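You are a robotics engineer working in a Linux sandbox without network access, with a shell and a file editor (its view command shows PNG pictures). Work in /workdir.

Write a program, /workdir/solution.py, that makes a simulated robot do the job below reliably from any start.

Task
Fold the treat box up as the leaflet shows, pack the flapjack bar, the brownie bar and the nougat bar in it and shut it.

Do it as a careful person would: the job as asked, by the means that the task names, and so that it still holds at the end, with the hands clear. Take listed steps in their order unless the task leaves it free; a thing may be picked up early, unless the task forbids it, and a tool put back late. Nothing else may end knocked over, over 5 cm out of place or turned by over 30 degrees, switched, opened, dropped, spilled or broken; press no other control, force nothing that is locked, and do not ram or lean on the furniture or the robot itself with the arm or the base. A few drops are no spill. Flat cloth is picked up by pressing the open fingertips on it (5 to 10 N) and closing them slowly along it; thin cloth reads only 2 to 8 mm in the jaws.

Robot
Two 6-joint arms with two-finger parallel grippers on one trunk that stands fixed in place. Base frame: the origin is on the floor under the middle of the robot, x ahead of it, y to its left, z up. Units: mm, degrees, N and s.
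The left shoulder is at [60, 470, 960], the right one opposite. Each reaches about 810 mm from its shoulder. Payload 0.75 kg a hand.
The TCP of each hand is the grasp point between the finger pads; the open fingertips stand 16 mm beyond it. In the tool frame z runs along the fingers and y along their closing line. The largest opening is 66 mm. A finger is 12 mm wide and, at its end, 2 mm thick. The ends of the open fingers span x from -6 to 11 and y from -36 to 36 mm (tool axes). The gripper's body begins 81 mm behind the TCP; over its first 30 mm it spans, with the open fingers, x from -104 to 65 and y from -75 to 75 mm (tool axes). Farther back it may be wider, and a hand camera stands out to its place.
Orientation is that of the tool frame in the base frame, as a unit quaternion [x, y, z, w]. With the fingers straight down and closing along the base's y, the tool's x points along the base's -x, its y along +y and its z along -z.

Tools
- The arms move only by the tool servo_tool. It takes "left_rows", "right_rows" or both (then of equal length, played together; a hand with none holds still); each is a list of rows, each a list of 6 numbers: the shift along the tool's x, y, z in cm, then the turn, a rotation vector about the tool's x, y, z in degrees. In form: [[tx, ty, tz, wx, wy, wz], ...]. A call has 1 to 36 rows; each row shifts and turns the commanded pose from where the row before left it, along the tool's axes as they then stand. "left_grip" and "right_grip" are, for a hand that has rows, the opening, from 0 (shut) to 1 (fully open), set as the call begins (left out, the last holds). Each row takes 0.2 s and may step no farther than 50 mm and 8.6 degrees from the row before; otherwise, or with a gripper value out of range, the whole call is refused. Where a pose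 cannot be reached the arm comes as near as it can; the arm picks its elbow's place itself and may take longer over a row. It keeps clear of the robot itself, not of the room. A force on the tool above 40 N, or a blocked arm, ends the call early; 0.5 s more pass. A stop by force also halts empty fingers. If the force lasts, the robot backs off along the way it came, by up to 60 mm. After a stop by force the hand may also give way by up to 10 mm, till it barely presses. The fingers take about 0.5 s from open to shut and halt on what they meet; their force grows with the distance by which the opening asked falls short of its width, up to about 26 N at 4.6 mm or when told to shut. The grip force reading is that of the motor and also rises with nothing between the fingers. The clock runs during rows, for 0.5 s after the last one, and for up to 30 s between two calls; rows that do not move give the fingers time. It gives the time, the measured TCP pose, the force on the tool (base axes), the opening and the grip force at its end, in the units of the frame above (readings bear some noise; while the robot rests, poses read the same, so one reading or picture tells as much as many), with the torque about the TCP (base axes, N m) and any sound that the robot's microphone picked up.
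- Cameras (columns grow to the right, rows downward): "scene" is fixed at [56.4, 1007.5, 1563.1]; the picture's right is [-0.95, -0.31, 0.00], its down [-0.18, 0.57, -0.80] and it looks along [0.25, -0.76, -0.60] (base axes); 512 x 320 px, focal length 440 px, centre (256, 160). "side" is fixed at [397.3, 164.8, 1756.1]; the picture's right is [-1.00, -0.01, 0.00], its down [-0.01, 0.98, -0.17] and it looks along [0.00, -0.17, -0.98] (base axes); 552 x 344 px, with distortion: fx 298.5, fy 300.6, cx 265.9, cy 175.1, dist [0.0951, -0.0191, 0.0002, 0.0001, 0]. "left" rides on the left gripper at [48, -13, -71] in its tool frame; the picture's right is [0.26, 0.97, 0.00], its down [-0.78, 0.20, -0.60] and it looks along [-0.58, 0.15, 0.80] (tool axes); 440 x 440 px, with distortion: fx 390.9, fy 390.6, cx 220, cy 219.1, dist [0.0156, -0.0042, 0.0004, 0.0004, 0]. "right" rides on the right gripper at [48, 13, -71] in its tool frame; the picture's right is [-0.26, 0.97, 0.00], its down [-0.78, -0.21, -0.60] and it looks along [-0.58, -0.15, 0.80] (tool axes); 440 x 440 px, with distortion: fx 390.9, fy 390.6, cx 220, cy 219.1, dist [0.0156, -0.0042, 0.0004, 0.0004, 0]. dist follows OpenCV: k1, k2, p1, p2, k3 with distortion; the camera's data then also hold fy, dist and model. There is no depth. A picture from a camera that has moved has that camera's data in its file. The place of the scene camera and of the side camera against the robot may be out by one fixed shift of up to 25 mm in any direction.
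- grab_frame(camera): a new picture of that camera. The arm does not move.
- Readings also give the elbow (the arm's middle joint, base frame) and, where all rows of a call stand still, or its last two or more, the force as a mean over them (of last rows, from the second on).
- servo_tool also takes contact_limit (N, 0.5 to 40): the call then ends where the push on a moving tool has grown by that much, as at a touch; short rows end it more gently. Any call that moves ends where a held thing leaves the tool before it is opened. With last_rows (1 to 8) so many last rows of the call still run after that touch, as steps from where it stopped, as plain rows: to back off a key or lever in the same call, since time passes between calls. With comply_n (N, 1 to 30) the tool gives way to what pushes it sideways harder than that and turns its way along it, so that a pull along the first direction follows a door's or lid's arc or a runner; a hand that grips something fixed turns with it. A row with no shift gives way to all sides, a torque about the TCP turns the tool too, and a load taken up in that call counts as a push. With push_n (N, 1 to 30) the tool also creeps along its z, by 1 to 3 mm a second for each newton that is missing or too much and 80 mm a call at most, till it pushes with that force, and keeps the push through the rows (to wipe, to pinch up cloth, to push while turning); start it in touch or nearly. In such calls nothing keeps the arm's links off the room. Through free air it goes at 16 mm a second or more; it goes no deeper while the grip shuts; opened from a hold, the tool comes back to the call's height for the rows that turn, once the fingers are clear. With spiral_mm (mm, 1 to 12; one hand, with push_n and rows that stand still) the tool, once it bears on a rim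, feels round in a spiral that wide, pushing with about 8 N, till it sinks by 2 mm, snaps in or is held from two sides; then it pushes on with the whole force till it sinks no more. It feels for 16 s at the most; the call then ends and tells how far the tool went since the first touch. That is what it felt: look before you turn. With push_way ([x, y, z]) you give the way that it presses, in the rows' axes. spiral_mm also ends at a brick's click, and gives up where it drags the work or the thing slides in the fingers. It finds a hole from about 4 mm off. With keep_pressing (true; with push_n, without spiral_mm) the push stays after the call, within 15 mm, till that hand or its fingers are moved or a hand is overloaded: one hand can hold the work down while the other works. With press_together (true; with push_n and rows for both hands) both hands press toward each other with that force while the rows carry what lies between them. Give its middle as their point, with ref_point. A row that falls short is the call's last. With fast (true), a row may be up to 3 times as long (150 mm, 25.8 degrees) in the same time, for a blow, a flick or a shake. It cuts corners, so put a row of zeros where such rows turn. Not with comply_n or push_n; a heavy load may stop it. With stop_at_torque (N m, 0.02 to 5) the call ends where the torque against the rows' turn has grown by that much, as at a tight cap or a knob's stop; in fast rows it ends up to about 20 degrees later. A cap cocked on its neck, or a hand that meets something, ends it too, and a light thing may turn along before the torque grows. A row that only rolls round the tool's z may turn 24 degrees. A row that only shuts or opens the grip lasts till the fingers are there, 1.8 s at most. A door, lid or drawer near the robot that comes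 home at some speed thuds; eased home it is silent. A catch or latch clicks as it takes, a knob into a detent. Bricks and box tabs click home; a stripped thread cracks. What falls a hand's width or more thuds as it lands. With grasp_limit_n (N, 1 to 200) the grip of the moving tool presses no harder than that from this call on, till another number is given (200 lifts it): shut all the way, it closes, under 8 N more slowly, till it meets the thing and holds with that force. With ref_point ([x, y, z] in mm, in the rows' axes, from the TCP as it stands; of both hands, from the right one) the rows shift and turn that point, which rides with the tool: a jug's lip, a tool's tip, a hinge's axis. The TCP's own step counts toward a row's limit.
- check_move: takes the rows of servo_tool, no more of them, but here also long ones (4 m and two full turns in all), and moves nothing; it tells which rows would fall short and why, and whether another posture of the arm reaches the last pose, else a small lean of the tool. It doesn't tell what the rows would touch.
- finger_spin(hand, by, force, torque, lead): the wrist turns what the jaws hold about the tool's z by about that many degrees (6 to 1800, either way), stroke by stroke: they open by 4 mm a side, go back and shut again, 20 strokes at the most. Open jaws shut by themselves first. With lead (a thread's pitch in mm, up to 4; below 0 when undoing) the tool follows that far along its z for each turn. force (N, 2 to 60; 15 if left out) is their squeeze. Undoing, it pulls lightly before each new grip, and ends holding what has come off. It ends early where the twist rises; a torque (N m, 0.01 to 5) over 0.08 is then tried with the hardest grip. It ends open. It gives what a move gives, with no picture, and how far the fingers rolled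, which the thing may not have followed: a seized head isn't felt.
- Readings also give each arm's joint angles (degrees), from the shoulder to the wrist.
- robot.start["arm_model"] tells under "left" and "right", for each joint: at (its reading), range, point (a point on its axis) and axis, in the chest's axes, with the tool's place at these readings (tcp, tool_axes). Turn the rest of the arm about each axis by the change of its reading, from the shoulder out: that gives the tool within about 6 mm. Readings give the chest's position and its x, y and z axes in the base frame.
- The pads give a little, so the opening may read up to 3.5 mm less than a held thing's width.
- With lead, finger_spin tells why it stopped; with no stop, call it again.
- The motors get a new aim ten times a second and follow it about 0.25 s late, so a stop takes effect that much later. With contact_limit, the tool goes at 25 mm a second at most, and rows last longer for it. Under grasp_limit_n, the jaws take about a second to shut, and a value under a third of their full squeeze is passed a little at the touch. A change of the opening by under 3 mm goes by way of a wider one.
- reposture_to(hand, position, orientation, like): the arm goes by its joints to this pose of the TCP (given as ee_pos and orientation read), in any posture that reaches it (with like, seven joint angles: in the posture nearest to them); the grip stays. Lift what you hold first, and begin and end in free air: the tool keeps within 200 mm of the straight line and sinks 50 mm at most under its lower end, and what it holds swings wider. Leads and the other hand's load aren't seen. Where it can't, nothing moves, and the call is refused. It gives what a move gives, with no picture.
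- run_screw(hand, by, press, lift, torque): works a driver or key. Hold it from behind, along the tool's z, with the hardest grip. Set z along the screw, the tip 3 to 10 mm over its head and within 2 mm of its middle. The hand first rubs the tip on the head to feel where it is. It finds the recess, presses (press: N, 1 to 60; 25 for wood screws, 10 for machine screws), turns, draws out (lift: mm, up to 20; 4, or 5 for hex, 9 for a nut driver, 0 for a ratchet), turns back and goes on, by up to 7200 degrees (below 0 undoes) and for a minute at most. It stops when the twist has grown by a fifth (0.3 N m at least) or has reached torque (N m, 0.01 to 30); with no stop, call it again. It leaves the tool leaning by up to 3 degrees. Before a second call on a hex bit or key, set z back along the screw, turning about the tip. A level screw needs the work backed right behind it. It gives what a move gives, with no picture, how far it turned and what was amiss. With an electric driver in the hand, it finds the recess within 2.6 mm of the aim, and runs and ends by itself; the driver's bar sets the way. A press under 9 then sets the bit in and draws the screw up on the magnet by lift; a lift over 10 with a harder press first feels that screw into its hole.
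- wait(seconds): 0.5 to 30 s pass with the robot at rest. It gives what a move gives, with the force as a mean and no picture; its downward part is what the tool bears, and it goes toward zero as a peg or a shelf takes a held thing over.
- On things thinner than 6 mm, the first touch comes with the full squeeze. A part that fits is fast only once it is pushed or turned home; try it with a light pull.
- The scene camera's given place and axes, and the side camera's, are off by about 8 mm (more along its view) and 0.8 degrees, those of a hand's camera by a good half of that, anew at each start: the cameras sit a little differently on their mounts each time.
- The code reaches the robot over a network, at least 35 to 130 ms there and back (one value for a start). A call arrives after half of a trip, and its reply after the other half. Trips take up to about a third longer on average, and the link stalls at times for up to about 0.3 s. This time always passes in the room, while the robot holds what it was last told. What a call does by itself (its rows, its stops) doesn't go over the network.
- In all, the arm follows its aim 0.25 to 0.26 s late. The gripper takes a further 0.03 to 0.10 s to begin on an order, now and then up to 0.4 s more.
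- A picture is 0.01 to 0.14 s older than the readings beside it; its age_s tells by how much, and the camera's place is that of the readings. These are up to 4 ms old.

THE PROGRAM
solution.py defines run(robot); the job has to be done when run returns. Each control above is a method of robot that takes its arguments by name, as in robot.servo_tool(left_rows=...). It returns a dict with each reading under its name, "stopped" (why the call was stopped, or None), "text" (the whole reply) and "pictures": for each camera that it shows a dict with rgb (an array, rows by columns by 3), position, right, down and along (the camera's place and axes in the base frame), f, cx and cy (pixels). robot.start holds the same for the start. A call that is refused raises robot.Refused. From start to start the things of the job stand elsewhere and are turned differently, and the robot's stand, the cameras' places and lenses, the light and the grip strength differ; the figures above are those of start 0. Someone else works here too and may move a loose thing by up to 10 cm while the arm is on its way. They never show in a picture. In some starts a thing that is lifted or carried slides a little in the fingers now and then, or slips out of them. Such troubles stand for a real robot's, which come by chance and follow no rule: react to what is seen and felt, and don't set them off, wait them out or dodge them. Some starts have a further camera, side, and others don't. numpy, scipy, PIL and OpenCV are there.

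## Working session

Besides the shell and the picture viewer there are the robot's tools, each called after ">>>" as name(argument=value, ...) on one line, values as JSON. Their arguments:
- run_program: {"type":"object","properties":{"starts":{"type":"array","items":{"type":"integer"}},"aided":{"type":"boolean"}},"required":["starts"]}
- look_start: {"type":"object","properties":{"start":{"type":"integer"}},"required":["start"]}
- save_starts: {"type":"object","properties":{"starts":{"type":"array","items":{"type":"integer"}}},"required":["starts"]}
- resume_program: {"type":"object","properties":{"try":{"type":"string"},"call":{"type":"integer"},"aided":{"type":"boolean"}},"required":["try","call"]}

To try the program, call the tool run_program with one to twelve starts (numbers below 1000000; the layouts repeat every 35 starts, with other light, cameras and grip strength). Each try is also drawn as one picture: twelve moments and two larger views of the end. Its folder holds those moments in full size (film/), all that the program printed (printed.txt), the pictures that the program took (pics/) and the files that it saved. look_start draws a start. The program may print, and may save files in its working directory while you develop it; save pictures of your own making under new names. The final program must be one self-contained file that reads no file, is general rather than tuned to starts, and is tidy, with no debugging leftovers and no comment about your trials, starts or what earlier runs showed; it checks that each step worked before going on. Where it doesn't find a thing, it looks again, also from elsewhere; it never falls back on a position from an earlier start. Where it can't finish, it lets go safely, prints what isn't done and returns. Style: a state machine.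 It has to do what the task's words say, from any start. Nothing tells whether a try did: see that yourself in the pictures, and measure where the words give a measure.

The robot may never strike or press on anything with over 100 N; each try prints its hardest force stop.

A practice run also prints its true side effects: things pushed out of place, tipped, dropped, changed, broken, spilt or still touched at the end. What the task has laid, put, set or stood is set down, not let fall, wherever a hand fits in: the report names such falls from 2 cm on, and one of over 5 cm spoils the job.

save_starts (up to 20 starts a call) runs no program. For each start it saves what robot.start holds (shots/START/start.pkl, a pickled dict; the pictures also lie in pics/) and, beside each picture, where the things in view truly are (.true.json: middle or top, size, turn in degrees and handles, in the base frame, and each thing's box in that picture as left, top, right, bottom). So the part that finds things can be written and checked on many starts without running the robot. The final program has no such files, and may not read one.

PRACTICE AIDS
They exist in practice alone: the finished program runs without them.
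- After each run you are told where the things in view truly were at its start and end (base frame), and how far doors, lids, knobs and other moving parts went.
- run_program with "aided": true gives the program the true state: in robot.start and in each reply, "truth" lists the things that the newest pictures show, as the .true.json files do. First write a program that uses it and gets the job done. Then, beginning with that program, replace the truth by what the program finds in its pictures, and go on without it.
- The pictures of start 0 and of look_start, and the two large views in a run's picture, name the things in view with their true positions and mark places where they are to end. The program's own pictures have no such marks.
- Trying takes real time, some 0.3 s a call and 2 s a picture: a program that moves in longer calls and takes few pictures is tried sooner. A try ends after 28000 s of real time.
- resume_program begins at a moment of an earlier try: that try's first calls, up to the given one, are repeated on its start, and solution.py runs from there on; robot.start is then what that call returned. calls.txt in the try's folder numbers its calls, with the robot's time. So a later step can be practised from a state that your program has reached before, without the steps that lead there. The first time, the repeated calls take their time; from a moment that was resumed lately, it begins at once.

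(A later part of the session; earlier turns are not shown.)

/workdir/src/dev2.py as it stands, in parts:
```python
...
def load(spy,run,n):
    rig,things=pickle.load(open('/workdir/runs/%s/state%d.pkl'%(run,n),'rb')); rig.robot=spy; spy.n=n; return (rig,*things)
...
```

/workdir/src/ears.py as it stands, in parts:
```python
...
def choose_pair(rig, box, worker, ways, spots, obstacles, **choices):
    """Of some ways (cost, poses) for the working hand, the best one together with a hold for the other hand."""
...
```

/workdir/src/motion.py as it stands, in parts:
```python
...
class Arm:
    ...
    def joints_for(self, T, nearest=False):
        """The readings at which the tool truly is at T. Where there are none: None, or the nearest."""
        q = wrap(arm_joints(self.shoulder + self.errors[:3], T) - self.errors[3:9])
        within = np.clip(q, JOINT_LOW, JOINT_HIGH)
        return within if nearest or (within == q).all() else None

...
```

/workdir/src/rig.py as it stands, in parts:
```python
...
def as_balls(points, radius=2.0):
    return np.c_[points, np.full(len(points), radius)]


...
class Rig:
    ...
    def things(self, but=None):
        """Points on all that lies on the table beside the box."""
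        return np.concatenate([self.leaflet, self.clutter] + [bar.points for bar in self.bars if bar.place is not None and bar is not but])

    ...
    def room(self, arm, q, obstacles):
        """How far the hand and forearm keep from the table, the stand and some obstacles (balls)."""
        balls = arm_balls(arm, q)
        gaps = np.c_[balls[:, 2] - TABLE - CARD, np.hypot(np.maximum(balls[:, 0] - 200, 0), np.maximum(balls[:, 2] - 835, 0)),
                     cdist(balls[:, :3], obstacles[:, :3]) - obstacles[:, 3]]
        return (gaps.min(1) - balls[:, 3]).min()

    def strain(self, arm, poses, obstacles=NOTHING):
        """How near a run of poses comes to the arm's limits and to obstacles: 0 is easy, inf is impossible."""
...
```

```bash
cd /workdir && cat src/lid.py src/bars.py src/worktop.py
```

```text
from front import *

# ---------------------------------------------------------------- the back wall and the lid
# Stages of a sweep: the back wall's angle, the lid's angle, mm along the lid to the fingertip, the hand's lean.

SWEEP = [(46, 3, 138, -60), (55, 6, 135, -60), (60, 9, 95, -60), (68, 14, 55, -55), (85, 25, 55, -45),
         (90, 45, 55, -40), (90, 60, 55, -38)]
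IN_TRAY = [(0, -10), (-20, -10), (0, -25)]
TUCK_SPOT = 31.0            # mm down the flap to the fingertip that pushes it in


def on_lid(wall, bend, along, flap=0.0, down=0.0):
    """Distance inward from the back crease, and height, of a point on the outer face of the lid or its flap."""
    turns = np.radians(np.cumsum([wall, bend, flap, -90]))
    lengths = np.array([48.1, along, down, CARD / 2])
    return np.array([-lengths @ np.cos(turns), lengths @ np.sin(turns) - CARD / 2])


def sweep_stages(box, gap):
    """From behind the lid that leans back, along its outer face. A lid that leans forward is met right at its crease."""
    wall, bend = box.angles['back wall'], box.angles['lid']
    if wall + bend > 80:
        return [(*(on_lid(wall, bend, 45) - [40, 0]), -60, 50)] + [
            (*on_lid(*angles, 45), np.interp(sum(angles), (128, 150), (-60, -38)), 50) for angles in np.linspace((wall, bend), (90, 60), 6)]
    return [(*(on_lid(wall, bend, 163) + [inward, -24]), -60, gap) for inward in (-45, 0)] + [
        (*on_lid(*stage[:3]), stage[3], gap) for stage in SWEEP if stage[0] + stage[1] > wall + bend]


def lift_lid(rig, box, top=78.0):
    """Lift the lid by its flap, so that it stays off the table."""
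    arm, hinge = rig.left, box.hinge('back wall')
    flap = box.hinge('lid flap') @ frame(R=rot_y(box.angles['lid flap'] - 90))
    turns = [hinge @ frame(R=rot_y(a)) @ inverse(hinge) for a in np.linspace(0, top - box.angles['back wall'], 10)]
    ways = []
    for side, tilt, lag in product((1, -1), (0, 15, -15, 30, -30), (1.2, 2.0, 2.8)):
        crease = Crease(arm, flap, 0, 0, side, (tilt, tilt))
        ways.append(((tilt / 40) ** 2 + lag, [turn @ crease.pose(0, -lag * i, 0, 14) for i, turn in enumerate(turns)]))
    poses, hold = choose_pair(rig, box, arm, ways, IN_TRAY, NOTHING)
    hold_down(rig, rig.right, hold, (0, 0, -20))
    rig.travel(arm, poses[0] @ frame([0, 0, -35]), 36)
    rig.move(arm, poses[0], step=10)
    rig.move(arm, gap=0, still=3)
    rig.note('flap held', arm)
    if rig.work(arm, *poses, step=15):
        rig.wait(SET_TIME)
        rig.note('raised', arm)
        rig.work(arm, *poses[:4:-1], step=15)
    rig.move(arm, gap=FULL_GAP, still=2)
    rig.move(arm, arm.goal @ frame([0, 0, -50]))
    let_go(rig, rig.right)
    rig.note('back released', arm)


def raise_back(rig, box):
    arm = rig.left
    poses = easiest_run(rig, arm, box.hinge('back wall'), sweep_stages(box, 0)[:-2])
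    hold_down(rig, rig.right, choose_pair(rig, box, arm, [(0, poses)], IN_TRAY, NOTHING)[1], (0, 0, -20))
    rig.travel(arm, poses[0], 0)
    if rig.move(arm, *poses, step=10):
        rig.wait(SET_TIME)
        rig.note('back up', arm)
    rig.move(arm, *poses[:2:-1], poses[0], step=15)
    let_go(rig, rig.right)
    rig.note('back left', arm)


def shut_lid(rig, box):
    """The left hand, astride the lid's crease, brings the lid down while the right hand tucks its flap in."""
    left, right = rig.arms
    flap = min(box.angles['lid flap'], 60)
    path = [(60, angle) for angle in np.linspace(flap, 108, 5)] + [(66, 108), (72, 108), (77, 108), (81, 108)]
    astride = [(37.5, 48 + 37.5 * np.tan(np.radians(90 - bend)), -38, 50) for bend, _ in path + [(90, 0)]]
    poses = easiest_run(rig, left, box.hinge('back wall'), sweep_stages(box, FULL_GAP) + astride)
    sweep, astride = poses[:-len(astride)], poses[-len(astride):]
    spots = [on_lid(90, bend - 2, 163, angle, np.interp(bend, (66, 81), (TUCK_SPOT, 26)) - 3 * (angle == flap)) * [-1, 1]
             + [172 + 4 * (angle - flap) / (108 - flap), 2] for bend, angle in [(50, flap)] + path]
    tuck = bear_on_front(rig, box, [(8, 58), (-22, 75), (-22, spots[0][1])] + spots)
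    rig.travel(left, sweep[0], sweep_stages(box, FULL_GAP)[0][-1])
    going = rig.move(left, *sweep, step=10) and rig.work(left, astride[0], gap=50, force=(0, 0, -4), step=3)
    rig.note('astride', left)
    rig.move(right)
    rig.move(right, *tuck[:4], step=10)
    for A, B, (_, angle) in zip(astride, tuck[4:], path):
        push = box.hinge('front wall')[:3, 0] * (angle - flap) / 9
        going = going and left.lack < 16 and right.lack < 9 and rig.play({
            arm: [(blend(arm.goal, T, s), force) for s in (0.25, 0.5, 0.75, 1)] for arm, T, force in ((left, A, left.force), (right, B, push))})
        rig.note('tuck %.0f' % left.lack, right)
    going = going and left.lack < 16 and right.lack < 9
    rig.move(right, lifted(tuck[1], max(right.goal[2, 3] - tuck[1][2, 3], 0)), step=6)
    rig.note('right out', left)
    if going and rig.move(left, astride[-1], step=2, force=(0, 0, -15), still=2) and rig.move(left, force=(0, 0, -25), still=2):
        rig.wait(SET_TIME)
        rig.note('pressed', left)
    rig.move(left, gap=56)
    rig.move(left, left.goal, left.goal @ frame([0, 0, -25]), frame([0, 50, 50]) @ left.goal, step=12)
    rig.move(right, lifted(right.goal, 40))
    rig.note('lid released', left)
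from lid import *

# ---------------------------------------------------------------- the bars

GENTLE = 4.0                # N of grip that leave no dent
HOVER = frame([45, 0, -90])  # from a grip to where the hand's camera sees the bar between the fingers
SQUARE = [(0, 0), (8, 0), (-8, 0)]      # slants of a grip: its tilt, and its share of the skew that the open jaws allow
SLANTED = list(product((0, 8, -8, 15, -15), (0, 0.5, -0.5, 1, -1)))


class Bar:
    """A bar in its wrapper, with x along it. Its slot is its place in the box, its floor what it lies on."""

    def __init__(self, name, colour, size, slot):
        self.name, self.colour, self.slot, self.place, self.floor = name, colour, slot, None, 0.0
        self.length, self.width, self.height = size
        self.corners = np.array(list(product((-0.5, 0.5), (-0.5, 0.5), (0, 1)))) * size
        self.top = grid_points(np.linspace(-0.5, 0.5, 7), (-0.5, 0, 0.5)) * size + [0, 0, self.height]
        face = grid_points(np.linspace(-0.48, 0.48, 8), np.linspace(-0.46, 0.46, 4)) * size
        around = grid_points(np.linspace(-0.5, 0.5, 10), np.linspace(-0.5, 0.5, 6)) * np.add(size, 22)
        around = around[(abs(around[:, 0]) > self.length / 2) | (abs(around[:, 1]) > self.width / 2)]
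        self.shape = np.r_[face, face + [0, 0, self.height]], np.r_[around, around + [0, 0, self.height]]

    @property
    def points(self):
        return apply(on_table(self.place, self.floor), self.top)

    def fills(self, gap):
        return -13 < gap - self.width < 5

    def find_in(self, pictures, near=(480, -20, 0), spans=(260, 440, 90)):
        """Look for the wrapper's colour. Tells whether it was found."""
        place, match = search(pictures, self.colour, self.shape, near, spans, (20, 20, 22.5))
        self.report = match
        if match > 0.45:
            self.place = place
        return match > 0.45

    def fit_to(self, picture):
        """Find the exact place by the wrapper's outline in a near picture. Tells whether it fits."""
        if not self.find_in([picture], self.place, (120, 120, 90)):
            return False
        shown = cv2.medianBlur(np.uint8(picture.colours[self.colour]), 3)
        covered = cv2.morphologyEx(np.uint8(picture.black > shown), cv2.MORPH_OPEN, np.ones((9, 9)))
        covered = cv2.dilate(covered, np.ones((11, 11)), borderValue=1)
        rim = np.concatenate(cv2.findContours(shown, cv2.RETR_EXTERNAL, cv2.CHAIN_APPROX_NONE)[0])[:, 0]

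        def misses(change):
            return inset(picture.project(apply(on_table(self.place + change[:3], self.floor), self.corners)), rim) - change[3]

        scale = picture.scale_at(self.points.mean(0))
        rim = rim[misses(np.zeros(4)) > -9 * scale]
        rim = rim[(inset(rim, rim) < 2) & (covered[rim[:, 1], rim[:, 0]] == 0)]
        for noise in (6, 2, 1):
            change, _, left = refine(misses, 4, (10, 10, 10, 0.1), noise * scale)
            self.place = self.place + change[:3]
        self.report = (self.report, np.sum(np.abs(left) < 1.5 * scale) / scale / (self.length + self.width), change[3])
        return np.sum(np.abs(left) < 1.5 * scale) > 0.6 * scale * (self.length + self.width)

    def grip(self, place, floor, flip, lean, tilt, skew):
        """The tool pose that holds the bar at a place, leaning along it and tilted across it."""
        R = rot_z(place[2] + skew) @ rot_x(tilt) @ leaning(flip, lean, 0)
        spot = apply(on_table(place, floor), [0, 0, 6 - abs(tilt) / 8]) + 6 * R[:, 2] * [1, 1, 0]
        return tip_pose(spot, R, 0, self.width)


def the_bars():
    return [Bar('flapjack bar', 'orange', (115, 42, 20), -57), Bar('nougat bar', 'blue', (105, 36, 19), 60),
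            Bar('brownie bar', 'purple', (90, 48, 21), 3)]


def grips_at(rig, bar, place, floor=0.0, slants=SQUARE):
    """The grips (cost, lean, pose) that the right hand can take of a bar at a place."""
    arm, card, grips = rig.right, rig.box.raised_points(), []
    for flip, lean, (tilt, skew) in product((0, 180), (0, 15, -15, 28, -28, 40, -40, 50, -50), slants):
        T = bar.grip(place, floor, flip, lean, tilt, skew * (FULL_GAP + 4 - bar.width))
        cost = rig.strain(arm, [T, lifted(T, 50), T @ HOVER], as_balls(card)) + (lean / 70) ** 2 + (tilt / 13) ** 2 + 3 * abs(skew)
        if cost < np.inf:
            cramped = max(2 - finger_room(T, bar.width + 8, np.r_[card, rig.things(bar)]), 0)
            grips.append((cost + (cramped / 4) ** 2, lean, T))
    return grips


def carrying_way(rig, bar, A, B, turn, pull):
    """Poses that take a bar from one grip to another, low and level, on a way that bends toward the shoulder."""
    a, b = A[:3, 3], B[:3, 3]
    bend = pull * unit((rig.right.shoulder - (a + b) / 2) * [1, 1, 0])
    shares = np.linspace(0, 1, int(max(np.linalg.norm(b - a) / 22 + pull / 15, abs(turn) / 6)) + 3)
    way = [frame(a + s * (b - a) + 4 * s * (1 - s) * bend, rot_z(s * turn) @ blend(A, frame(R=rot_z(-turn)) @ B, s)[:3, :3])
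           for s in shares]
    others, held = np.r_[rig.box.raised_points(), rig.things(bar)], apply(inverse(A), bar.points)
    tops = [others[cdist(others[:, :2], apply(T, held)[:, :2]).min(1) < 22, 2].max(initial=TABLE + 12) for T in way]
    return [lifted(T, top - TABLE + 11) for T, top in zip(way, maximum_filter1d(tops, 3))] if max(tops) < TABLE + 75 else None


def plan_carry(rig, bar, ends, slants):
    """The easiest run of poses from a grip of the bar where it lies to one of some grips, or None."""
    arm, best, least = rig.right, None, np.inf
    pairs = [(first + last + gap_between(arm.goal, A)[1] / 600, A, B)
             for first, lean, A in grips_at(rig, bar, bar.place, bar.floor, slants) for last, same, B in ends if lean == same]
    for cost, A, B in sorted(pairs, key=lambda pair: pair[0])[:12]:
        turn = wrap(np.degrees(np.arctan2(B[1, 1], B[0, 1]) - np.arctan2(A[1, 1], A[0, 1])))
        for by, pull in product((turn, turn - 360 * np.sign(turn)), (0, 70, 140)):
            effort = cost + abs(by) / 500 + pull / 500
            way = effort < least and carrying_way(rig, bar, A, B, by, pull)
            effort += rig.strain(arm, way, as_balls(rig.box.raised_points())) / 2 if way else np.inf
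            if effort < least:
                best, least = [A, *way, B], effort
    return best


def carry_bar(rig, eyes, bar, ends, slants):
    """Pick a bar up and lay it down in one of some grips. Tells whether it was then seen there."""
    arm = rig.right
    for offset, gap in ((HOVER, FULL_GAP), (frame([0, 0, -38]), FULL_GAP), (None, bar.width + 14)):
        grip, *way, end = plan_carry(rig, bar, ends, slants) or (None, None)
        if grip is None:
            raise Trouble('the right hand finds no way to carry the ' + bar.name)
        if offset is HOVER or gap_between(arm.goal, grip)[1] > 25:
            rig.travel(arm, grip @ HOVER, FULL_GAP)
        rig.move(arm, grip @ (frame([0, 0, -30]) if offset is None else offset), gap=gap)
        if offset is not None and not bar.fit_to(eyes.from_hand(arm)):
            rig.note(('bar', bar, 'unseen'))
            return False
        rig.note(('bar', bar, 'aim'))
    rig.settle(arm)
    held = rig.move(arm, grip, step=8) and rig.move(arm, gap=0, grasp_limit_n=GENTLE, still=7)
    rig.note(('bar', bar, 'gripped'), arm)
    for poses, step in ((way[:1], 10), (way[1:], 30)):
        held = held and bar.fills(arm.gap) and rig.move(arm, *poses, step=step)
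        arm.trim = np.zeros(3)
        rig.note(('bar', bar, 'carried'), arm)
    if bar.fills(arm.gap):
        if held:
            rig.settle(arm)
        rig.move(arm, lifted(end, 1.5) if held else lifted(arm.goal, grip[2, 3] - arm.goal[2, 3]), step=8)
    laid = arm.goal @ inverse(grip) @ on_table(bar.place)
    bar.place = np.r_[laid[:2, 3], np.degrees(np.arctan2(laid[1, 0], laid[0, 0]))]
    bar.floor = CARD * (inset(apply(rig.box.pose, PANELS['base'].outline), bar.place) > 0)
    rig.note(('bar', bar, 'down'), arm)
    rig.move(arm, gap=bar.width + 7, grasp_limit_n=200, still=2)
    rig.move(arm, arm.goal @ frame([0, 0, -20]), arm.goal @ frame([0, 0, -65]), step=10)
    rig.move(arm, arm.goal @ frame([0, 0, 65]) @ HOVER, gap=FULL_GAP)
    return bar.fit_to(eyes.from_hand(arm)) and held
from bars import *

# ---------------------------------------------------------------- room on the table

PINCH_REACH = 570.0         # from the right shoulder to the front crease
CELLS = (grid_points(np.arange(150, 570, 10), np.arange(-500, 700, 10)) + [0, 0, TABLE]).reshape(42, -1, 3)
BLANK_POINTS = np.r_[BLANK_EDGES[::3, 2:5], BLANK_SHAPE[0]]
FINGER_SPOTS = np.array([[-12, -202, 0], [12, -202, 0]])
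PRESSED_SPOTS = np.array([[-96, -86, 0], [-92, 240, 0], [0, -150, 0]])
IN_THE_WAY = 12.0


def largest_patch(shown):
    count, patches = cv2.connectedComponents(cv2.morphologyEx(np.uint8(shown), cv2.MORPH_OPEN, np.ones((3, 3))))
    return patches == 1 + np.argmax([np.sum(patches == i + 1) for i in range(count)])


def table_corner(picture):
    """The least x and y at which a picture shows the table, which stands square to the robot."""
    shown = {colour: picture.at(mask, CELLS) for colour, mask in picture.colours.items()}
    light = picture.at(picture.light, CELLS)
    bare = shown['table'] & (light > np.percentile(light[shown['table']], 70) - 0.35)
    covered = cv2.dilate(np.uint8(np.any([shown[colour] for colour in ('card', *WRAPPERS)], 0)), np.ones((3, 3)))
    return np.sort(CELLS[largest_patch(bare | covered) & bare, :2], axis=0)[8] - 4


def short_of(room, wanted, least):
    """What it costs to have less room than wanted."""
    return (np.maximum(wanted - room, 0) / (wanted - least)) ** 2 + np.maximum(least - room, 0)


class Worktop:
    """The table's near and right edges, and the place on it where the box is folded."""

    def __init__(self, rig, pictures):
        self.rig = rig
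        pad = CELLS[largest_patch(np.any([picture.at(picture.colours['pink'], CELLS) for picture in pictures], 0))]
        if len(pad) > 12:
            rig.clutter = CELLS[::2, ::2][inset(pad, CELLS[::2, ::2]) > -10] + [0, 0, 15]
        self.fixed = cKDTree(np.r_[rig.leaflet, rig.clutter][:, :2])
        self.corner = np.minimum(np.max([table_corner(picture) for picture in pictures], 0), rig.things()[:, :2].min(0))
        options = []
        for x, short, turn in product(range(375, 436, 10), (-16, -8, 0, 10, 20, 30, 40), (0, 5, -5)):
            place = np.array([x, np.sqrt(PINCH_REACH ** 2 - (x - 60) ** 2) - 387 - short, turn])
            room = self.fixed.query(apply(on_table(place), BLANK_POINTS)[:, :2])[0].min()
            support = (apply(on_table(place), PRESSED_SPOTS)[:, :2] - self.corner).min()
            cost = short_of(room, 20, 0) + short_of(support, 15, -10) + short_of(place[1] - self.corner[1], 256, 240)
            options.append((cost + abs(x - 395) / 100 + abs(short) / 100 + abs(turn) / 20, place))
        self.place = min(options, key=lambda option: option[0])[1]

    def room_beside_blank(self, points):
        """How far points are from the blank as it slides to its place and is folded there."""
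        begin, end = self.rig.box.pose, on_table(self.place)
        way = np.concatenate([apply(blend(begin, end, s), BLANK_POINTS) for s in np.linspace(0, 1, 12)])
        return np.minimum(cKDTree(way[:, :2]).query(points[..., :2])[0] + 3,
                          cKDTree(apply(end, np.r_[BLANK_POINTS, FINGER_SPOTS])[:, :2]).query(points[..., :2])[0])

    def open_places(self, bar):
        """Places where a bar is out of the blank's way and in reach, its points at each, and their costs."""
        places = np.array(list(product(np.arange(self.corner[0] + 24, 700, 12), np.arange(self.corner[1] + 24, 80, 12), range(0, 180, 15))))
        turns = Rot.from_euler('z', places[:, 2:], degrees=True).as_matrix()[:, :2, :2]
        points = np.einsum('nij,pj->npi', turns, bar.top[:, :2]) + places[:, None, :2]
        out = places[:, :2] - self.rig.right.shoulder[:2]
        wrist = np.minimum(*[np.linalg.norm(out + s * 100 * turns[:, :, 0], axis=1) for s in (1, -1)])
        cost = (short_of(self.room_beside_blank(points).min(1), 45, IN_THE_WAY + 3) + short_of(self.fixed.query(points)[0].min(1), 50, 20)
                + short_of(((points + places[:, None, :2]) / 2 - self.corner).min((1, 2)), 45, 13)
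                + short_of(-wrist, -480, -580) + short_of(wrist, 300, 220))
        best = cost.argsort()[:2500]
        return places[best], points[best], cost[best]

    def clearing_move(self, bars):
        """Which of some bars to move first, and to which places, so that there is room for them all."""
        spots, best, least = {bar: self.open_places(bar) for bar in bars}, None, np.inf
        for order, bias in product(permutations(bars), ((0, 0), (-1, 1), (1, 1), (-1, 0), (-1, -1))):
            lying, moves, total = {bar: bar.points[:, :2] for bar in self.rig.bars}, [], 0
            for bar in order:
                places, points, cost = spots[bar]
                others = cKDTree(np.concatenate([lying[other] for other in lying if other is not bar]))
                cost = cost + short_of(others.query(points)[0].min(1), 35, 15) + np.linalg.norm((places - bar.place)[:, :2], axis=1) / 1500
                ranks = np.argsort(cost + places[:, :2] @ bias / 60)
                lying[bar], total = points[ranks[0]], total + cost[ranks[0]]
                moves.append((bar, places[ranks[:15]]))
            if total < least:
                best, least = moves[0], total
        self.report = least
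        return best
```

```bash
cd /workdir && cat src/job.py src/dev2.py; cat t31.py sum.py
```

```text
from worktop import *

# ---------------------------------------------------------------- the job

ANY_ANGLE = range(-12, 125, 4)
SIDES = ('right side', 'left side')
EARS = ('left back ear', 'right back ear', 'left front ear', 'right front ear')
LID = {'back wall': range(0, 91, 6), 'lid': range(0, 91, 10)}


class GiveUp(Exception):
    """A step has been tried too often."""


class Job:
    """The state machine. Each state checks what is done, does one piece of work and names the next state."""

    STATES = ('survey', 'find_bars', 'clear_table', 'fold_sides', 'fold_ears', 'square_sides',
              'close_front', 'fold_lid_edges', 'fold_back', 'pack_bars', 'shut_box', 'done')

    def __init__(self, robot):
        self.box, self.bars = Box(), the_bars()
        self.rig = Rig(robot, self.box, self.bars)
        self.eyes, self.worktop = Eyes(self.rig), None
        self.state, self.interrupted = 'survey', None
        self.tries, self.full_strokes = Counter(), Counter()
        self.loose = []     # groups of creases that have been worked since the last look

    def run(self):
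        while self.state != 'done':
            self.rig.note(('state', self))
            try:
                self.state = getattr(self, self.state)()
            except (Trouble, self.rig.robot.Refused) as trouble:
                print('In %s: %s.' % (self.state, trouble))
                self.rig.note('TROUBLE %s' % trouble)
                self.state, self.interrupted = 'recover', self.interrupted or self.state
            except GiveUp as reason:
                undone = self.STATES[self.STATES.index(self.interrupted or self.state):-1]
                print('Giving up on %s. Not done: %s.' % (reason, ', '.join(undone).replace('_', ' ')))
                self.rig.note('GIVEUP %s' % reason)
                self.state = 'done'
        self.rig.withdraw()

    # ---- shared by the states

    def attempt(self, what, most):
        self.tries[what] += 1
        if self.tries[what] > most:
            raise GiveUp(what)

    def look(self, arm, along, across=0.0):
        """Find the box anew, from over a spot on it and farther out. Where a view leaves doubt, look from elsewhere, and wider."""
        box, best, most = self.box, None, 0.55
        for hand, distance, spans in ((arm, 370, (48, 48, 9)), (self.rig.other(arm), 440, (132, 132, 30)), (arm, 480, (132, 132, 30))):
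            pictures = [self.eyes.look_at(hand, apply(box.pose, [across, along, 0]), distance + box.height_of('lid', 297) / 2, -across / 220),
                        self.eyes.from_scene()]
            seen = track_box(pictures, box, self.loose, spans)
            shown, due = agreement(pictures, seen)
            self.rig.note(('look', self, hand, pictures, seen, shown, due))
            if shown / due > most:
                best, most = seen, shown / due
            if most > 0.78:
                break
            along, across = 40, 0
        if best is None:
            raise Trouble('the box is not seen where it was')
        box.place, box.angles, self.loose = best.place, best.angles, []

    def misplaced(self, within=22.0):
        """Tells whether the box had strayed from its place; if so it is slid back."""
        lack = self.worktop.place - self.box.place
        if np.hypot(*lack[:2]) < within and abs(wrap(lack[2])) < within / 3:
            return False
        self.attempt('sliding the box to its place', 25)
        drag_box(self.rig, self.box, self.worktop.place)
        self.look(self.rig.left, 40)
        return True

    def stroke(self, name, top, spots):
        """One stroke at a crease that lies on the table, and a look at what it did. Tells whether it ran to its end."""
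        hinge, angle = self.box.hinge(name), self.box.angles[name]
        crease = choose_crease(self.rig, hinge, panel_length(name), spots, 15 if angle < SLIDING else 30, (0, 25, 50),
                               as_balls(self.box.raised_points()))
        self.rig.note('== %s %s %s %s %s' % (name, crease.arm.name, crease.along, crease.side, crease.tilts))
        self.rig.park(self.rig.other(crease.arm))
        whole = fold_stroke(self.rig, crease, angle, top)
        self.look(crease.arm, 0.9 * PANELS[name].hinge[1, 3], 0.7 * PANELS[name].hinge[0, 3])
        return whole

    def fold_on(self, name, least, top, spots):
        """Tells whether a panel was short of its least angle; if so it gets a stroke, to the top where it is steep enough."""
        angle = self.box.angles[name]
        if angle > least - 2 * max(self.tries[name] - 3, 0):
            return False
        if not self.misplaced():
            self.attempt(name, 9)
            self.loose = [{name: ANY_ANGLE}] + [{ear: range(-24, 9, 8)} for ear in carried_by(name)[1:]]
            if self.stroke(name, top + 4 * self.full_strokes[name], spots) and angle >= SLIDING:
                self.full_strokes[name] += 1
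        return True

    def locate(self, bar):
        """Find a bar anew: with the fixed cameras, else from the right hand."""
        if not bar.find_in(self.eyes.from_afar()):
            targets = [] if bar.place is None else [bar.place[:2]]
            if not any(bar.find_in([self.eyes.look_at(self.rig.right, np.r_[target, TABLE], 430)])
                       for target in targets + [(400, -170), (560, -150), self.box.place[:2]]):
                raise Trouble('the %s is not to be seen' % bar.name)
        self.rig.note(('bar', bar, 'located'))

    def move_bar(self, bar, ends, slants):
        self.attempt('moving the ' + bar.name, 9)
        self.rig.park(self.rig.left)
        if not carry_bar(self.rig, self.eyes, bar, ends, slants):
            self.rig.park(self.rig.right)
            self.locate(bar)
        self.rig.note(('bar', bar, 'moved'))

    def set_aside(self, bars):
        """Move one of some bars to a free place within easy reach."""
        bar, places = self.worktop.clearing_move(bars)
        for place in places:
            ends = grips_at(self.rig, bar, place)
            if plan_carry(self.rig, bar, ends, SLANTED):
                return self.move_bar(bar, ends, SLANTED)
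        raise Trouble('the %s cannot be moved to a free place' % bar.name)

    def is_packed(self, bar):
        x, y, _ = apply(inverse(self.box.pose), bar.points).T
        return abs(x).max() < 84 and -60 < y.min() and y.max() < 82

    # ---- the states

    def recover(self):
        self.attempt('the job after many troubles', 14)
        self.rig.withdraw()
        if self.worktop:
            self.look(self.rig.left, 40)
        state, self.interrupted = self.interrupted, None
        return state

    def survey(self):
        """Find the flat blank, and by it learn how the arms and the cameras truly stand."""
        self.attempt('finding the blank', 4)
        self.rig.park(*self.rig.arms)
        if not self.eyes.find_blank(self.box):
            raise Trouble('the blank is not to be seen')
        self.eyes.place_fixed_cameras(self.box)
        if not self.eyes.calibrate(self.box):
            raise Trouble('the views of the blank disagree')
        self.rig.note(('calibrated',))
        return 'find_bars'

    def find_bars(self):
        pictures = self.eyes.place_fixed_cameras(self.box)
        for bar in self.bars:
            self.locate(bar)
        middle = np.mean([bar.place[:2] for bar in self.bars], 0)
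        self.worktop = Worktop(self.rig, pictures + [self.eyes.look_at(self.rig.right, np.r_[middle - 30, TABLE], 450)])
        self.rig.note('corner %s place %s' % (self.worktop.corner, self.worktop.place))
        return 'clear_table'

    def clear_table(self):
        """Get the bars out of the blank's way, and slide it to where both hands reach it."""
        in_the_way = [bar for bar in self.bars if self.worktop.room_beside_blank(bar.points).min()
                      < IN_THE_WAY - 5 * min(self.tries['moving the ' + bar.name], 1.5)]
        if in_the_way:
            self.set_aside(in_the_way)
        return 'clear_table' if in_the_way or self.misplaced() else 'fold_sides'

    def fold_sides(self):
        return 'fold_sides' if any(self.fold_on(name, 79, 148, (0, 60, -60)) for name in SIDES) else 'fold_ears'

    def fold_ears(self):
        for name in EARS:
            if self.box.angles[name] < 72:
                if not self.misplaced():
                    self.attempt(name, 4)
                    side = PANELS[name].parent
                    self.loose = [{name: ANY_ANGLE}, {side: self.box.angles[side] + np.arange(-15, 6, 5)}]
                    self.rig.park(*self.rig.arms)
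                    fold_ear(self.rig, self.box, name, 151 + 6 * ('back' in name) + 6 * (self.tries[name] > 1))
                    self.look(*((self.rig.left, 30) if 'back' in name else (self.rig.right, -30)))
                return 'fold_ears'
        return 'square_sides'

    def square_sides(self):
        """Folding the ears lets the sides sag outward: push them upright again."""
        for name in SIDES:
            what = 'squaring the ' + name
            if self.box.angles[name] < 84 - 3 * self.tries[what]:
                if not self.misplaced():
                    self.attempt(what, 4)
                    self.loose = [{name: ANY_ANGLE}] + [{ear: range(60, 111, 10)} for ear in carried_by(name)[1:]]
                    self.stroke(name, 85 + 10 * self.tries[what], (0, 30, -30))
                return 'square_sides'
        return 'close_front'

    def close_front(self):
        """Roll the front wall over the ears till its tabs click."""
        if self.box.angles['front wall'] > 78 and (self.rig.clicks >= 2 or self.tries['the front wall'] > 3):
            self.box.angles.update(dict.fromkeys(FRONT + SIDES + EARS, 89.0))
            bear_on_front(self.rig, self.box)
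            let_go(self.rig, self.rig.right)
            self.worktop.place[1] -= 45
            return 'fold_lid_edges'
        self.loose = [dict.fromkeys(FRONT, (0, 25, 55, 90))] + [{name: range(70, 101, 5)} for name in SIDES]
        if not self.misplaced(15):
            self.attempt('the front wall', 6)
            self.rig.park(self.rig.right)
            roll_front(self.rig, self.box)
            self.look(self.rig.right, -40)
        return 'close_front'

    def fold_lid_edges(self):
        """The wings have to slip in by themselves; the flap is left short, so that its spring holds the lid shut."""
        edges = (('right lid wing', 91, 158, (0, 30)), ('left lid wing', 91, 158, (0,)), ('lid flap', 55, 106, (0, 50, -50)))
        return 'fold_lid_edges' if any(self.fold_on(*edge) for edge in edges) else 'fold_back'

    def fold_back(self):
        """Stand the back wall up. It springs back to a lean that leaves the tray open."""
        if self.tries['raising the back wall'] and self.box.angles['back wall'] > 33:
            return 'pack_bars'
        if self.box.height_of('lid', 297) > 60:
            self.attempt('raising the back wall', 3)
            self.loose = [LID]
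            raise_back(self.rig, self.box)
        elif self.misplaced(15):
            return 'fold_back'
        else:
            self.attempt('lifting the lid', 4)
            self.loose = [LID]
            self.rig.park(self.rig.left)
            lift_lid(self.rig, self.box)
        self.look(self.rig.right, 60)
        return 'fold_back'

    def pack_bars(self):
        for bar in self.bars:
            if not self.is_packed(bar):
                slot = np.r_[apply(self.box.pose, [bar.slot, 8, 0])[:2], self.box.place[2] + 90]
                ends = grips_at(self.rig, bar, slot, CARD, [(-bar.slot / 10, 0)])
                if plan_carry(self.rig, bar, ends, SQUARE):
                    self.move_bar(bar, ends, SQUARE)
                else:
                    self.set_aside([bar])
                self.look(self.rig.right, 30)
                return 'pack_bars'
        return 'shut_box'

    def shut_box(self):
        if self.box.height_of('lid', 297) < 90 and self.box.angles['lid'] > 60:
            return 'done'
        self.attempt('shutting the lid', 4)
        self.loose = [LID]
        shut_lid(self.rig, self.box)
        self.look(self.rig.right, 30)
        return 'shut_box'


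def run(robot):
    Job(robot).run()
"dev harness: logging, truth, checkpoints"
import pickle,copy,time,traceback,os
from rig import *
np.set_printoptions(suppress=True,linewidth=200,precision=1)
SH={'left side':'L','right side':'R','left front ear':'LF','right front ear':'RF','left back ear':'LB','right back ear':'RB','front wall':'F','wall top':'T','inner wall':'I','back wall':'B','lid':'lid','left lid wing':'LW','right lid wing':'RW','lid flap':'flap'}
class Spy:
    def __init__(s,robot):
        s.robot=robot; s.start=robot.start; s.Refused=robot.Refused; s.n=0; s.T={}; s.f=open('out.txt','w'); s.last=s.start; s.upd(s.start)
    def upd(s,r):
        s.seen={t['name']:t for t in r.get('truth',[])}; s.T.update(s.seen)
    def p(s,*a): print(*a,file=s.f,flush=True)
    def __getattr__(s,name):
        f=getattr(s.robot,name)
        def g(**k):
            r=f(**k); s.n+=1; s.upd(r)
            if name!='grab_frame':
                s.last=r
                extra=[l for l in r['text'].split('\n') if not l.startswith(('left_','right_','left joints allow','right joints allow','chest','clock','stops so'))]
                extra=[l for l in extra if name!='wait' or 'stop' in l or 'back' in l or 'ound' in l or 'click' in l]
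                if extra: s.p('   !!',s.n,extra)
            return r
        return g
    def state(s,names=None):
        t=s.seen.get('treat box')
        return ('%s %d%s '%([int(v) for v in t['centre'][:2]],t['yaw'],' tilt%s'%t['tilt'] if t['tilt'] else '') if t else '')+' '.join('%s=%.0f'%(v,s.seen['treat box '+k]['now']) for k,v in SH.items() if 'treat box '+k in s.seen and (abs(s.seen['treat box '+k]['now'])>1.5 if names is None else k in names))
WATCH={'crease_front':['wall top','inner wall'],'close_front':['front wall','wall top','inner wall','left side','right side','left front ear','right front ear'],'fold_lid_edges':['left lid wing','right lid wing','lid flap'],'fold_back':['back wall','lid','lid flap'],'shut_box':['back wall','lid','lid flap','left lid wing','right lid wing'],'survey':[],'find_bars':[],'clear_table':[],'pack_bars':[]}
def note(rig,tag,arm=None):
    s=rig.robot
    if isinstance(tag,tuple):
        kind=tag[0]
        if kind=='state':
            job=tag[1]; rig.watch=WATCH.get(job.state); rig.robot=None; pickle.dump(job,open('job%d.pkl'%s.n,'wb')); rig.robot=s
            s.p('##',s.n,job.state,'t=%d'%s.last['clock'],'real %d'%(time.time()-s.t0))
            if job.state in s.until: raise Stop()
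            return
        if kind=='picture': return s.grab_frame(camera='scene') and None
        if kind=='look':
            _,job,hand,ps,b,shown,due=tag; t=true_box(rig,None) if s.T else b
            record(rig,job.loose,ps,[job.eyes.casts[n] for n in (hand.name,'scene')],before=job.box,truth=t)
            return s.p(s.n,'LOOK',np.int32(b.place),b.place-t.place,' '.join('%s=%d/%d'%(SH[k],round(t.angles[k]),round(b.angles[k])) for k in SH if abs(b.angles[k]-t.angles[k])>5 and 'treat box '+k in s.seen or any(k in g for g in job.loose)),'%.2f'%(shown/due))
        if kind=='calibrated':
            if s.T: rig.G=gauge(s,rig.box)
            return
        if kind=='bar':
            b=tag[1]; t=s.seen.get(b.name); o=''
            if t:
                c=apply(rig.G,t['centre']); o='err %s z %.0f tilt %s'%(np.r_[b.place[:2]-c[:2],wrap(2*(b.place[2]-t['yaw']-np.degrees(np.arctan2(rig.G[1,0],rig.G[0,0]))))/2],t['centre'][2],t['tilt'])
            tag='BAR %s %s %s %s %s'%(b.name[0],tag[2],np.int32(b.place),o,np.round(b.report,2).tolist() if tag[2] in('aim','unseen','located','moved') else '')
        if kind=='stage':
            if not getattr(rig,'detail',1): return
            tag='stage %.0f lean %.0f gap %.0f anchor %s'%(*tag[2:],tag[1].anchor_now())
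    s.p(s.n,tag,*(['e',apply(arm.pose,TIP)-apply(arm.goal,TIP),'g %.1f/%.0f'%(arm.gap,arm.squeeze),'F',np.round(s.last[arm.name+'_ft_force']).astype(int)] if arm else []),s.state(getattr(rig,'watch',None)))
class Stop(Exception): pass
def drive(robot,resume=None,until=(),prep=None):
    import job as J,glob
    spy=Spy(robot); spy.until=until; spy.t0=time.time()
    if resume:
        j=pickle.load(open(glob.glob('/workdir/runs/%s/job%d.pkl'%resume)[0],'rb')); j.rig.robot=spy; spy.n=resume[1]; j.__dict__.setdefault('full_strokes',Counter()); j.rig.__dict__.setdefault('clicks',0)
    else: j=J.Job(spy)
    if prep: prep(j)
    try: j.run()
    except Stop: pass
    except Exception: spy.p('CRASH',traceback.format_exc()[-900:])
    spy.p('## END',spy.n,j.state,'real %d cpu %d'%(time.time()-spy.t0,time.process_time()))
Rig.note=note
def truth_box(spy,box,cam='side'):
    from scipy.optimize import least_squares
    if cam:
        spy.grab_frame(camera=cam)
    for k in SH:
        if 'treat box '+k in spy.T: box.angles[k]=spy.T['treat box '+k]['now']
    t=spy.T['treat box']; x0=np.array([*t['centre'][:2],t['yaw']])
    def res(x):
        box.place=x; F=panel_frames(box.pose,box.angles)
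        return np.concatenate([(x-x0)*(1 if 'treat box' in spy.seen else .01)]+[apply(F[k],(PANELS[k].outline.min(0)+PANELS[k].outline.max(0))/2)[:2]-spy.seen['treat box '+k]['centre'][:2] for k in SH if 'treat box '+k in spy.seen])
    box.place=least_squares(res,x0,loss='cauchy').x
def save(rig,*things):
    r=rig.robot; rig.robot=None; pickle.dump((rig,things),open('state%d.pkl'%r.n,'wb')); rig.robot=r; r.p('## checkpoint',r.n)
def load(spy,run,n):
    rig,things=pickle.load(open('/workdir/runs/%s/state%d.pkl'%(run,n),'rb')); rig.robot=spy; spy.n=n; return (rig,*things)
CAL={27:([-8.25,2.32,-1.28,1.26,-.4,.22,-3.65,-2.28,-2.0],[4.61,-2.75,-1.19,-.36,-.18,-.02,1.74,.9,1.7]),4:([-6.03,-1.29,-1.7,.92,-.24,-.1,-2.32,-1.01,-1.9],[-2.84,.27,-.04,.84,.24,-.2,-2.62,-.82,.2])}

def recentre(rig,box,place,drag):
    truth_box(rig.robot,box); d=box.place-place
    if np.hypot(*d[:2])>14 or abs(d[2])>5: drag(rig,box,place); truth_box(rig.robot,box)

def gauge(spy,box):
    "remember the transform from truth to the calibrated frame"
    t=Box(); truth_box(spy,t); return box.pose@inverse(t.pose)
def true_box(rig,cam='side'):
    t=Box(); truth_box(rig.robot,t,cam); T=rig.G@t.pose
    t.place=np.r_[T[:2,3],np.degrees(np.arctan2(T[1,0],T[0,0]))]; return t
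def record(rig,tag,pictures,casts,**more):
    pickle.dump(dict(tag=tag,pics=[({**p.data,'rgb':np.uint8(p.data['rgb'])},p.camera,c) for p,c in zip(pictures,casts)],**more),open('look%d.pkl'%rig.robot.n,'wb'))
def revive(spy,run,n,now=None):
    rig,*things=load(spy,run,n)
    if now:
        spy.n=now
        for a in rig.arms: a.read(spy.start); a.restart()
    return (rig,*things)
def which(robot,*cases):
    "pick the checkpoint whose clock matches"
    import re
    def t(c): return int(re.search(r'## %d \w+ t=(\d+)'%c[1],open('/workdir/runs/%s/out.txt'%c[0]).read()).group(1))
    return min(cases,key=lambda c:abs(t(c)+.5-robot.start['clock']))
import sys,pickle,re,glob; sys.path.insert(0,'src')
from job import *
import job,ears,lid,front
np.set_printoptions(suppress=True,linewidth=200,precision=1)
class Got(Exception): pass
def fake(rig,box,worker,ways,*a,**k):
    p,h=ears.choose_pair(rig,box,worker,ways,*a,**k); i=[n for n,w in enumerate(ways) if w[1] is p][0]
    raise Got('way %d cost %.2f strain %.2f q0 %s q1 %s'%(i,ways[i][0],rig.strain(worker,p),np.int32(worker.joints_for(p[0])),np.int32(worker.joints_for(p[-1]))))
lid.choose_pair=front.choose_pair=fake
for s,n,f in ((6,594,lift_lid),(19,658,lift_lid),(16,682,lift_lid),(3,448,roll_front),(7,395,roll_front),(8,397,roll_front),(3,497,roll_front)):
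    j=pickle.load(open('runs/065_start%d/job%d.pkl'%(s,n),'rb'))
    try: f(j.rig,j.box)
    except (Got,Trouble) as e: print(s,j.box.place,e)
j=pickle.load(open('runs/065_start13/job541.pkl','rb'))
for al,ac in ((207,-64),(207,64),(0,-67),(0,67)):
    t=apply(j.box.pose,[ac,al,0]); arm=j.rig.left
    T,=j.rig.easiest(arm,[(8*(s[0]+ac/220)**2+2*s[1]**2,[T]) for T,s in j.eyes.viewpoints(arm,t,370)],as_balls(j.box.raised_points(),30))
    print(al,ac,(inverse(j.box.pose)@T@j.eyes.cameras['left'])[:3,3],arm.joints_for(T))
import sys,glob,re,itertools,os,time
for d in sorted(glob.glob('runs/%s*'%sys.argv[1])):
    L=open(d+'/out.txt').read().split('\n'); st=[l.split() for l in L if l.startswith('##')]
    o=' '.join('%s@%s*%d'%(k.replace('fold_','')[:6],g[0][1],len(g)) for k,g in ((k,list(g)) for k,g in itertools.groupby(st[:-1],lambda s:s[2])))
    print(d[5:],time.strftime('%H:%M',time.gmtime(min(map(os.path.getmtime,glob.glob(d+'/job*.pkl'))))),o,*st[-1][1:],'stops',sum('force on' in l or 'blocked' in l for l in L),'looks<.78:',sum('LOOK' in l and float(l.split()[-1])<.78 for l in L))
    for k,g in itertools.groupby([l for l in L if re.search('TROUBLE|GIVEUP|Error',l)],lambda l:l.split(' [')[0].split(' ',1)[1]):
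        g=list(g); print('    ',g[0].split()[0],k[:100],'x%d'%len(g))
```

```bash
cd /workdir && cat > t32.py <<'E'
import sys,pickle,re,glob; sys.path.insert(0,'src')
from job import *
import job,ears,lid,front
np.set_printoptions(suppress=True,linewidth=200,precision=1)
class Got(Exception): pass
def fake(rig,box,worker,ways,*a,**k):
    p,h=ears.choose_pair(rig,box,worker,ways,*a,**k); i=[n for n,w in enumerate(ways) if w[1] is p][0]
    print('way',i,len(p))
    for n,T in enumerate(p):
        s=rig.strain(worker,[T])
        if s>0.8: q=worker.joints_for(T); print(n,'%.2f'%s,q,rig.room(worker,q,as_balls(rig.things(),8)))
    raise Got('')
lid.choose_pair=front.choose_pair=fake
for s,n,f in ((3,448,roll_front),(7,395,roll_front),(8,397,roll_front)):
    j=pickle.load(open('runs/065_start%d/job%d.pkl'%(s,n),'rb'))
    try: f(j.rig,j.box)
    except (Got,Trouble) as e: print(s,j.box.place,e)
E
python3 t32.py; python3 sum.py 065; which pyflakes flake8 pylint; python3 -c "import pyflakes" ; python3 --version
```

```text
way 2 25
3 [391.4  72.    0. ] 
way 2 25
7 [382.4  75.3   2.4] 
way 2 25
8 [419.2  65.7  -0.7] 
065_start1 20:16 survey@0*1 find_b@74*1 clear_@84*2 sides@100*7 ears@232*6 square@317*3 close_@355*2 lid_ed@408*12 back@643*3 pack_b@691*4 shut_b@783*5 END 905 done real 1757 cpu 40 stops 2 looks<.78: 9
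     903 GIVEUP shutting the lid x1
065_start13 20:17 survey@0*1 find_b@71*1 clear_@81*3 sides@115*7 ears@244*5 square@313*3 close_@351*1 recove@388*1 close_@400*1 lid_ed@404*16 END 707 done real 1288 cpu 25 stops 2 looks<.78: 0
     388 TROUBLE the right arm cannot reach x1
     706 GIVEUP left lid wing x1
065_start15 20:16 survey@0*1 find_b@79*1 clear_@89*3 sides@124*10 ears@307*5 square@373*3 close_@408*1 recove@442*1 close_@454*1 recove@490*1 close_@502*1 lid_ed@506*10 back@690*4 pack_b@741*4 shut_b@814*2 END 845 done real 1489 cpu 31 stops 2 looks<.78: 0
     442 TROUBLE the right arm cannot reach x2
065_start16 20:16 survey@0*1 find_b@72*1 clear_@82*1 sides@82*10 ears@269*5 square@335*3 close_@375*2 lid_ed@422*13 back@664*2 recove@682*1 back@686*3 pack_b@731*4 shut_b@805*2 END 836 done real 1579 cpu 32 stops 3 looks<.78: 1
     682 TROUBLE the two hands find no room at the box x1
065_start17 20:17 survey@0*1 find_b@80*1 clear_@90*3 sides@125*8 ears@270*5 square@337*3 close_@373*1 recove@407*1 close_@419*1 recove@440*1 close_@452*2 recove@521*1 close_@533*1 lid_ed@537*12 back@886*2 recove@917*1 back@933*1 recove@935*1 back@951*1 recove@953*1 back@969*1 recove@971*1 back@987*1 END 989 done real 1760 cpu 55 stops 1 looks<.78: 51
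     407 TROUBLE the right arm cannot reach x3
     917 TROUBLE the two hands find no room at the box x4
     987 GIVEUP lifting the lid x1
065_start18 20:17 survey@0*1 find_b@77*1 clear_@88*5 sides@162*11 ears@369*5 square@438*3 close_@475*1 recove@509*1 close_@521*1 lid_ed@526*11 back@741*4 pack_b@805*4 shut_b@897*2 END 935 done real 1571 cpu 38 stops 3 looks<.78: 7
     509 TROUBLE the right arm cannot reach x1
065_start19 20:16 survey@0*1 find_b@71*1 clear_@81*2 sides@98*7 ears@229*5 square@295*3 close_@333*1 recove@367*1 close_@379*2 recove@417*1 close_@429*1 lid_ed@433*11 back@636*2 recove@654*1 back@658*1 recove@660*1 back@664*1 recove@666*1 back@670*1 recove@672*1 back@676*1 END 678 done real 1199 cpu 27 stops 1 looks<.78: 0
     367 TROUBLE the right arm cannot reach x2
     654 TROUBLE the two hands find no room at the box x4
     676 GIVEUP lifting the lid x1
065_start3 20:16 survey@0*1 find_b@75*1 clear_@86*5 sides@159*10 ears@342*5 square@411*3 close_@448*1 recove@485*1 close_@497*2 recove@580*1 close_@592*2 recove@630*1 close_@642*1 recove@663*1 close_@675*3 END 740 done real 1357 cpu 27 stops 3 looks<.78: 0
     485 TROUBLE the right arm cannot reach x4
     738 GIVEUP the front wall x1
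065_start6 20:16 survey@0*1 find_b@71*1 clear_@81*2 sides@98*7 ears@228*5 square@295*3 close_@332*2 lid_ed@389*10 back@571*2 recove@590*1 back@594*1 recove@596*1 back@600*1 recove@602*1 back@606*1 recove@608*1 back@612*1 END 614 done real 1197 cpu 26 stops 1 looks<.78: 0
     590 TROUBLE the two hands find no room at the box x4
     612 GIVEUP lifting the lid x1
065_start7 20:16 survey@0*1 find_b@79*1 clear_@90*4 sides@140*8 ears@291*5 square@358*3 close_@395*1 recove@432*1 close_@444*3 recove@528*1 close_@540*1 recove@561*1 close_@573*2 recove@611*1 close_@623*2 END 671 done real 1233 cpu 26 stops 3 looks<.78: 0
     432 TROUBLE the right arm cannot reach x4
     669 GIVEUP the front wall x1
065_start8 20:16 survey@0*1 find_b@71*1 clear_@86*3 sides@119*8 ears@273*6 square@357*3 close_@397*1 recove@431*1 close_@443*2 recove@481*1 close_@493*1 recove@529*1 close_@541*1 lid_ed@545*10 back@741*3 pack_b@776*4 shut_b@848*2 END 885 done real 1645 cpu 32 stops 0 looks<.78: 1
     431 TROUBLE the right arm cannot reach x3
065_start9 20:17 survey@0*1 find_b@70*1 clear_@80*2 sides@96*7 ears@229*6 square@313*3 close_@351*2 lid_ed@404*10 back@588*4 pack_b@646*6 shut_b@784*2 END 826 done real 1466 cpu 36 stops 1 looks<.78: 5
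Python 3.13.15which: no pyflakes in (/usr/local/sbin:/usr/local/bin:/usr/sbin:/usr/bin:/sbin:/bin)
which: no flake8 in (/usr/local/sbin:/usr/local/bin:/usr/sbin:/usr/bin:/sbin:/bin)
which: no pylint in (/usr/local/sbin:/usr/local/bin:/usr/sbin:/usr/bin:/sbin:/bin)
Traceback (most recent call last):
  File "<string>", line 1, in <module>
    import pyflakes
ModuleNotFoundError: No module named 'pyflakes'
```

```bash
cd /workdir && sed -i 's/if s>0.8:/if True:/; s/for s,n,f in .*/for s,n,f in ((3,448,roll_front),):/' t32.py && python3 t32.py; python3 t31.py
```

```text
way 2 25
0 0.00 [49.5 40.3 89.9 -4.4 41.8 55.8] 58.94198262967845
1 0.00 [50.2 41.4 87.8 -4.4 42.9 56.3] 64.0527410033671
2 0.00 [50.2 39.8 87.8 -4.2 44.5 56. ] 75.0441879097896
3 0.00 [50.5 38.9 86.7 -4.  46.5 56. ] 87.33826402319598
4 0.00 [50.9 38.3 85.3 -3.8 48.5 56.1] 99.15684147654699
5 0.00 [51.6 38.5 82.5 -3.6 51.2 56.4] 113.37289720526002
6 0.00 [52.3 39.2 79.7 -3.6 53.3 56.9] 120.7035751626484
7 0.08 [ 34.3  34.  116.7 100.   24.5 -52.2] 23.59479914145897
8 0.10 [ 35.9  34.5 114.9  98.7  23.6 -49.3] 19.96716705138403
9 0.12 [ 36.7  32.9 114.2  93.7  23.  -43.1] 30.2328080739507
10 0.19 [ 38.5  31.4 112.2  81.6  21.2 -29.5] 44.05277214163135
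11 0.24 [ 40.8  31.2 108.8  64.2  20.1 -10.6] 55.6724026788017
12 0.23 [ 43.6  33.  104.   47.1  20.5   8.1] 59.32528871065328
13 0.23 [ 43.5  32.5 104.3  55.5  20.5   0.7] 62.554697168995304
14 0.21 [ 43.7  32.3 104.   63.   20.8  -5.6] 66.07479662145451
15 0.18 [ 42.   33.4 106.8  84.3  21.5 -27.5] 48.253304657815164
16 0.21 [ 43.8  34.4 103.6  79.1  20.8 -20.4] 54.30162970106022
17 0.24 [ 45.7  36.   99.8  73.3  20.3 -12.8] 62.03349417187185
18 0.26 [47.3 38.4 95.9 69.  19.8 -7.1] 67.48420792313622
19 0.29 [47.9 40.  94.4 63.1 19.2 -1.5] 62.61210760747379
20 0.01 [50.9 42.2 85.4 18.9 28.4 41.4] 80.66400933018974
21 0.00 [52.9 45.  78.   5.4 39.5 53.4] 83.06397485608
22 0.00 [54.4 48.2 70.8 -1.4 50.1 58.3] 84.48182316551333
23 0.00 [55.9 52.4 62.3 -6.1 61.4 60.6] 85.68131870545665
24 0.00 [57.6 58.9 49.5 -9.7 74.7 61.1] 83.27277620046004
3 [391.4  72.    0. ] 
6 [399.5  20.6   1. ] way 19 cost 2.14 strain 0.30 q0 [-10  21 135 -84  22  61] q1 [-57  39  54  31 106 -54]
19 [399.   20.5   0.8] way 19 cost 2.14 strain 0.24 q0 [ -9  22 135 -84  24  69] q1 [-58  38  55  32 104 -50]
16 [396.4  22.8   0.5] way 19 cost 2.14 strain 0.46 q0 [-11  20 135 -80  18  61] q1 [-58  38  57  32 103 -51]
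3 [391.4  72.    0. ] way 2 cost 0.16 strain inf q0 [49 40 89 -4 41 55] q1 [57 58 49 -9 74 61]
7 [382.4  75.3   2.4] way 2 cost 0.16 strain inf q0 [ 52  40  88 -11  39  54] q1 [ 61  59  49 -17  71  59]
8 [419.2  65.7  -0.7] way 2 cost 0.16 strain inf q0 [48 41 86 -9 42 52] q1 [ 56  61  44 -14  75  58]
3 [396.1  74.    0.4] way 2 cost 0.16 strain 0.22 q0 [ 41  31 106  78  22 -21] q1 [57 60 46 -9 75 60]
207 -64 [-164.9  212.   355.9] [ -48.5  -32.3  134.4  -10.6   50.  -111.4]
207 64 [135.1 186.3 362.5] [ -26.    13.    83.    -8.    69.5 -150. ]
0 -67 [-166.1  -15.5  356.2] [-63.4  16.2  79.2 -11.3  72.2 -93.4]
0 67 [132.8  33.9 362.5] [-47.7  42.5  34.9  14.   90.3 143.4]
```

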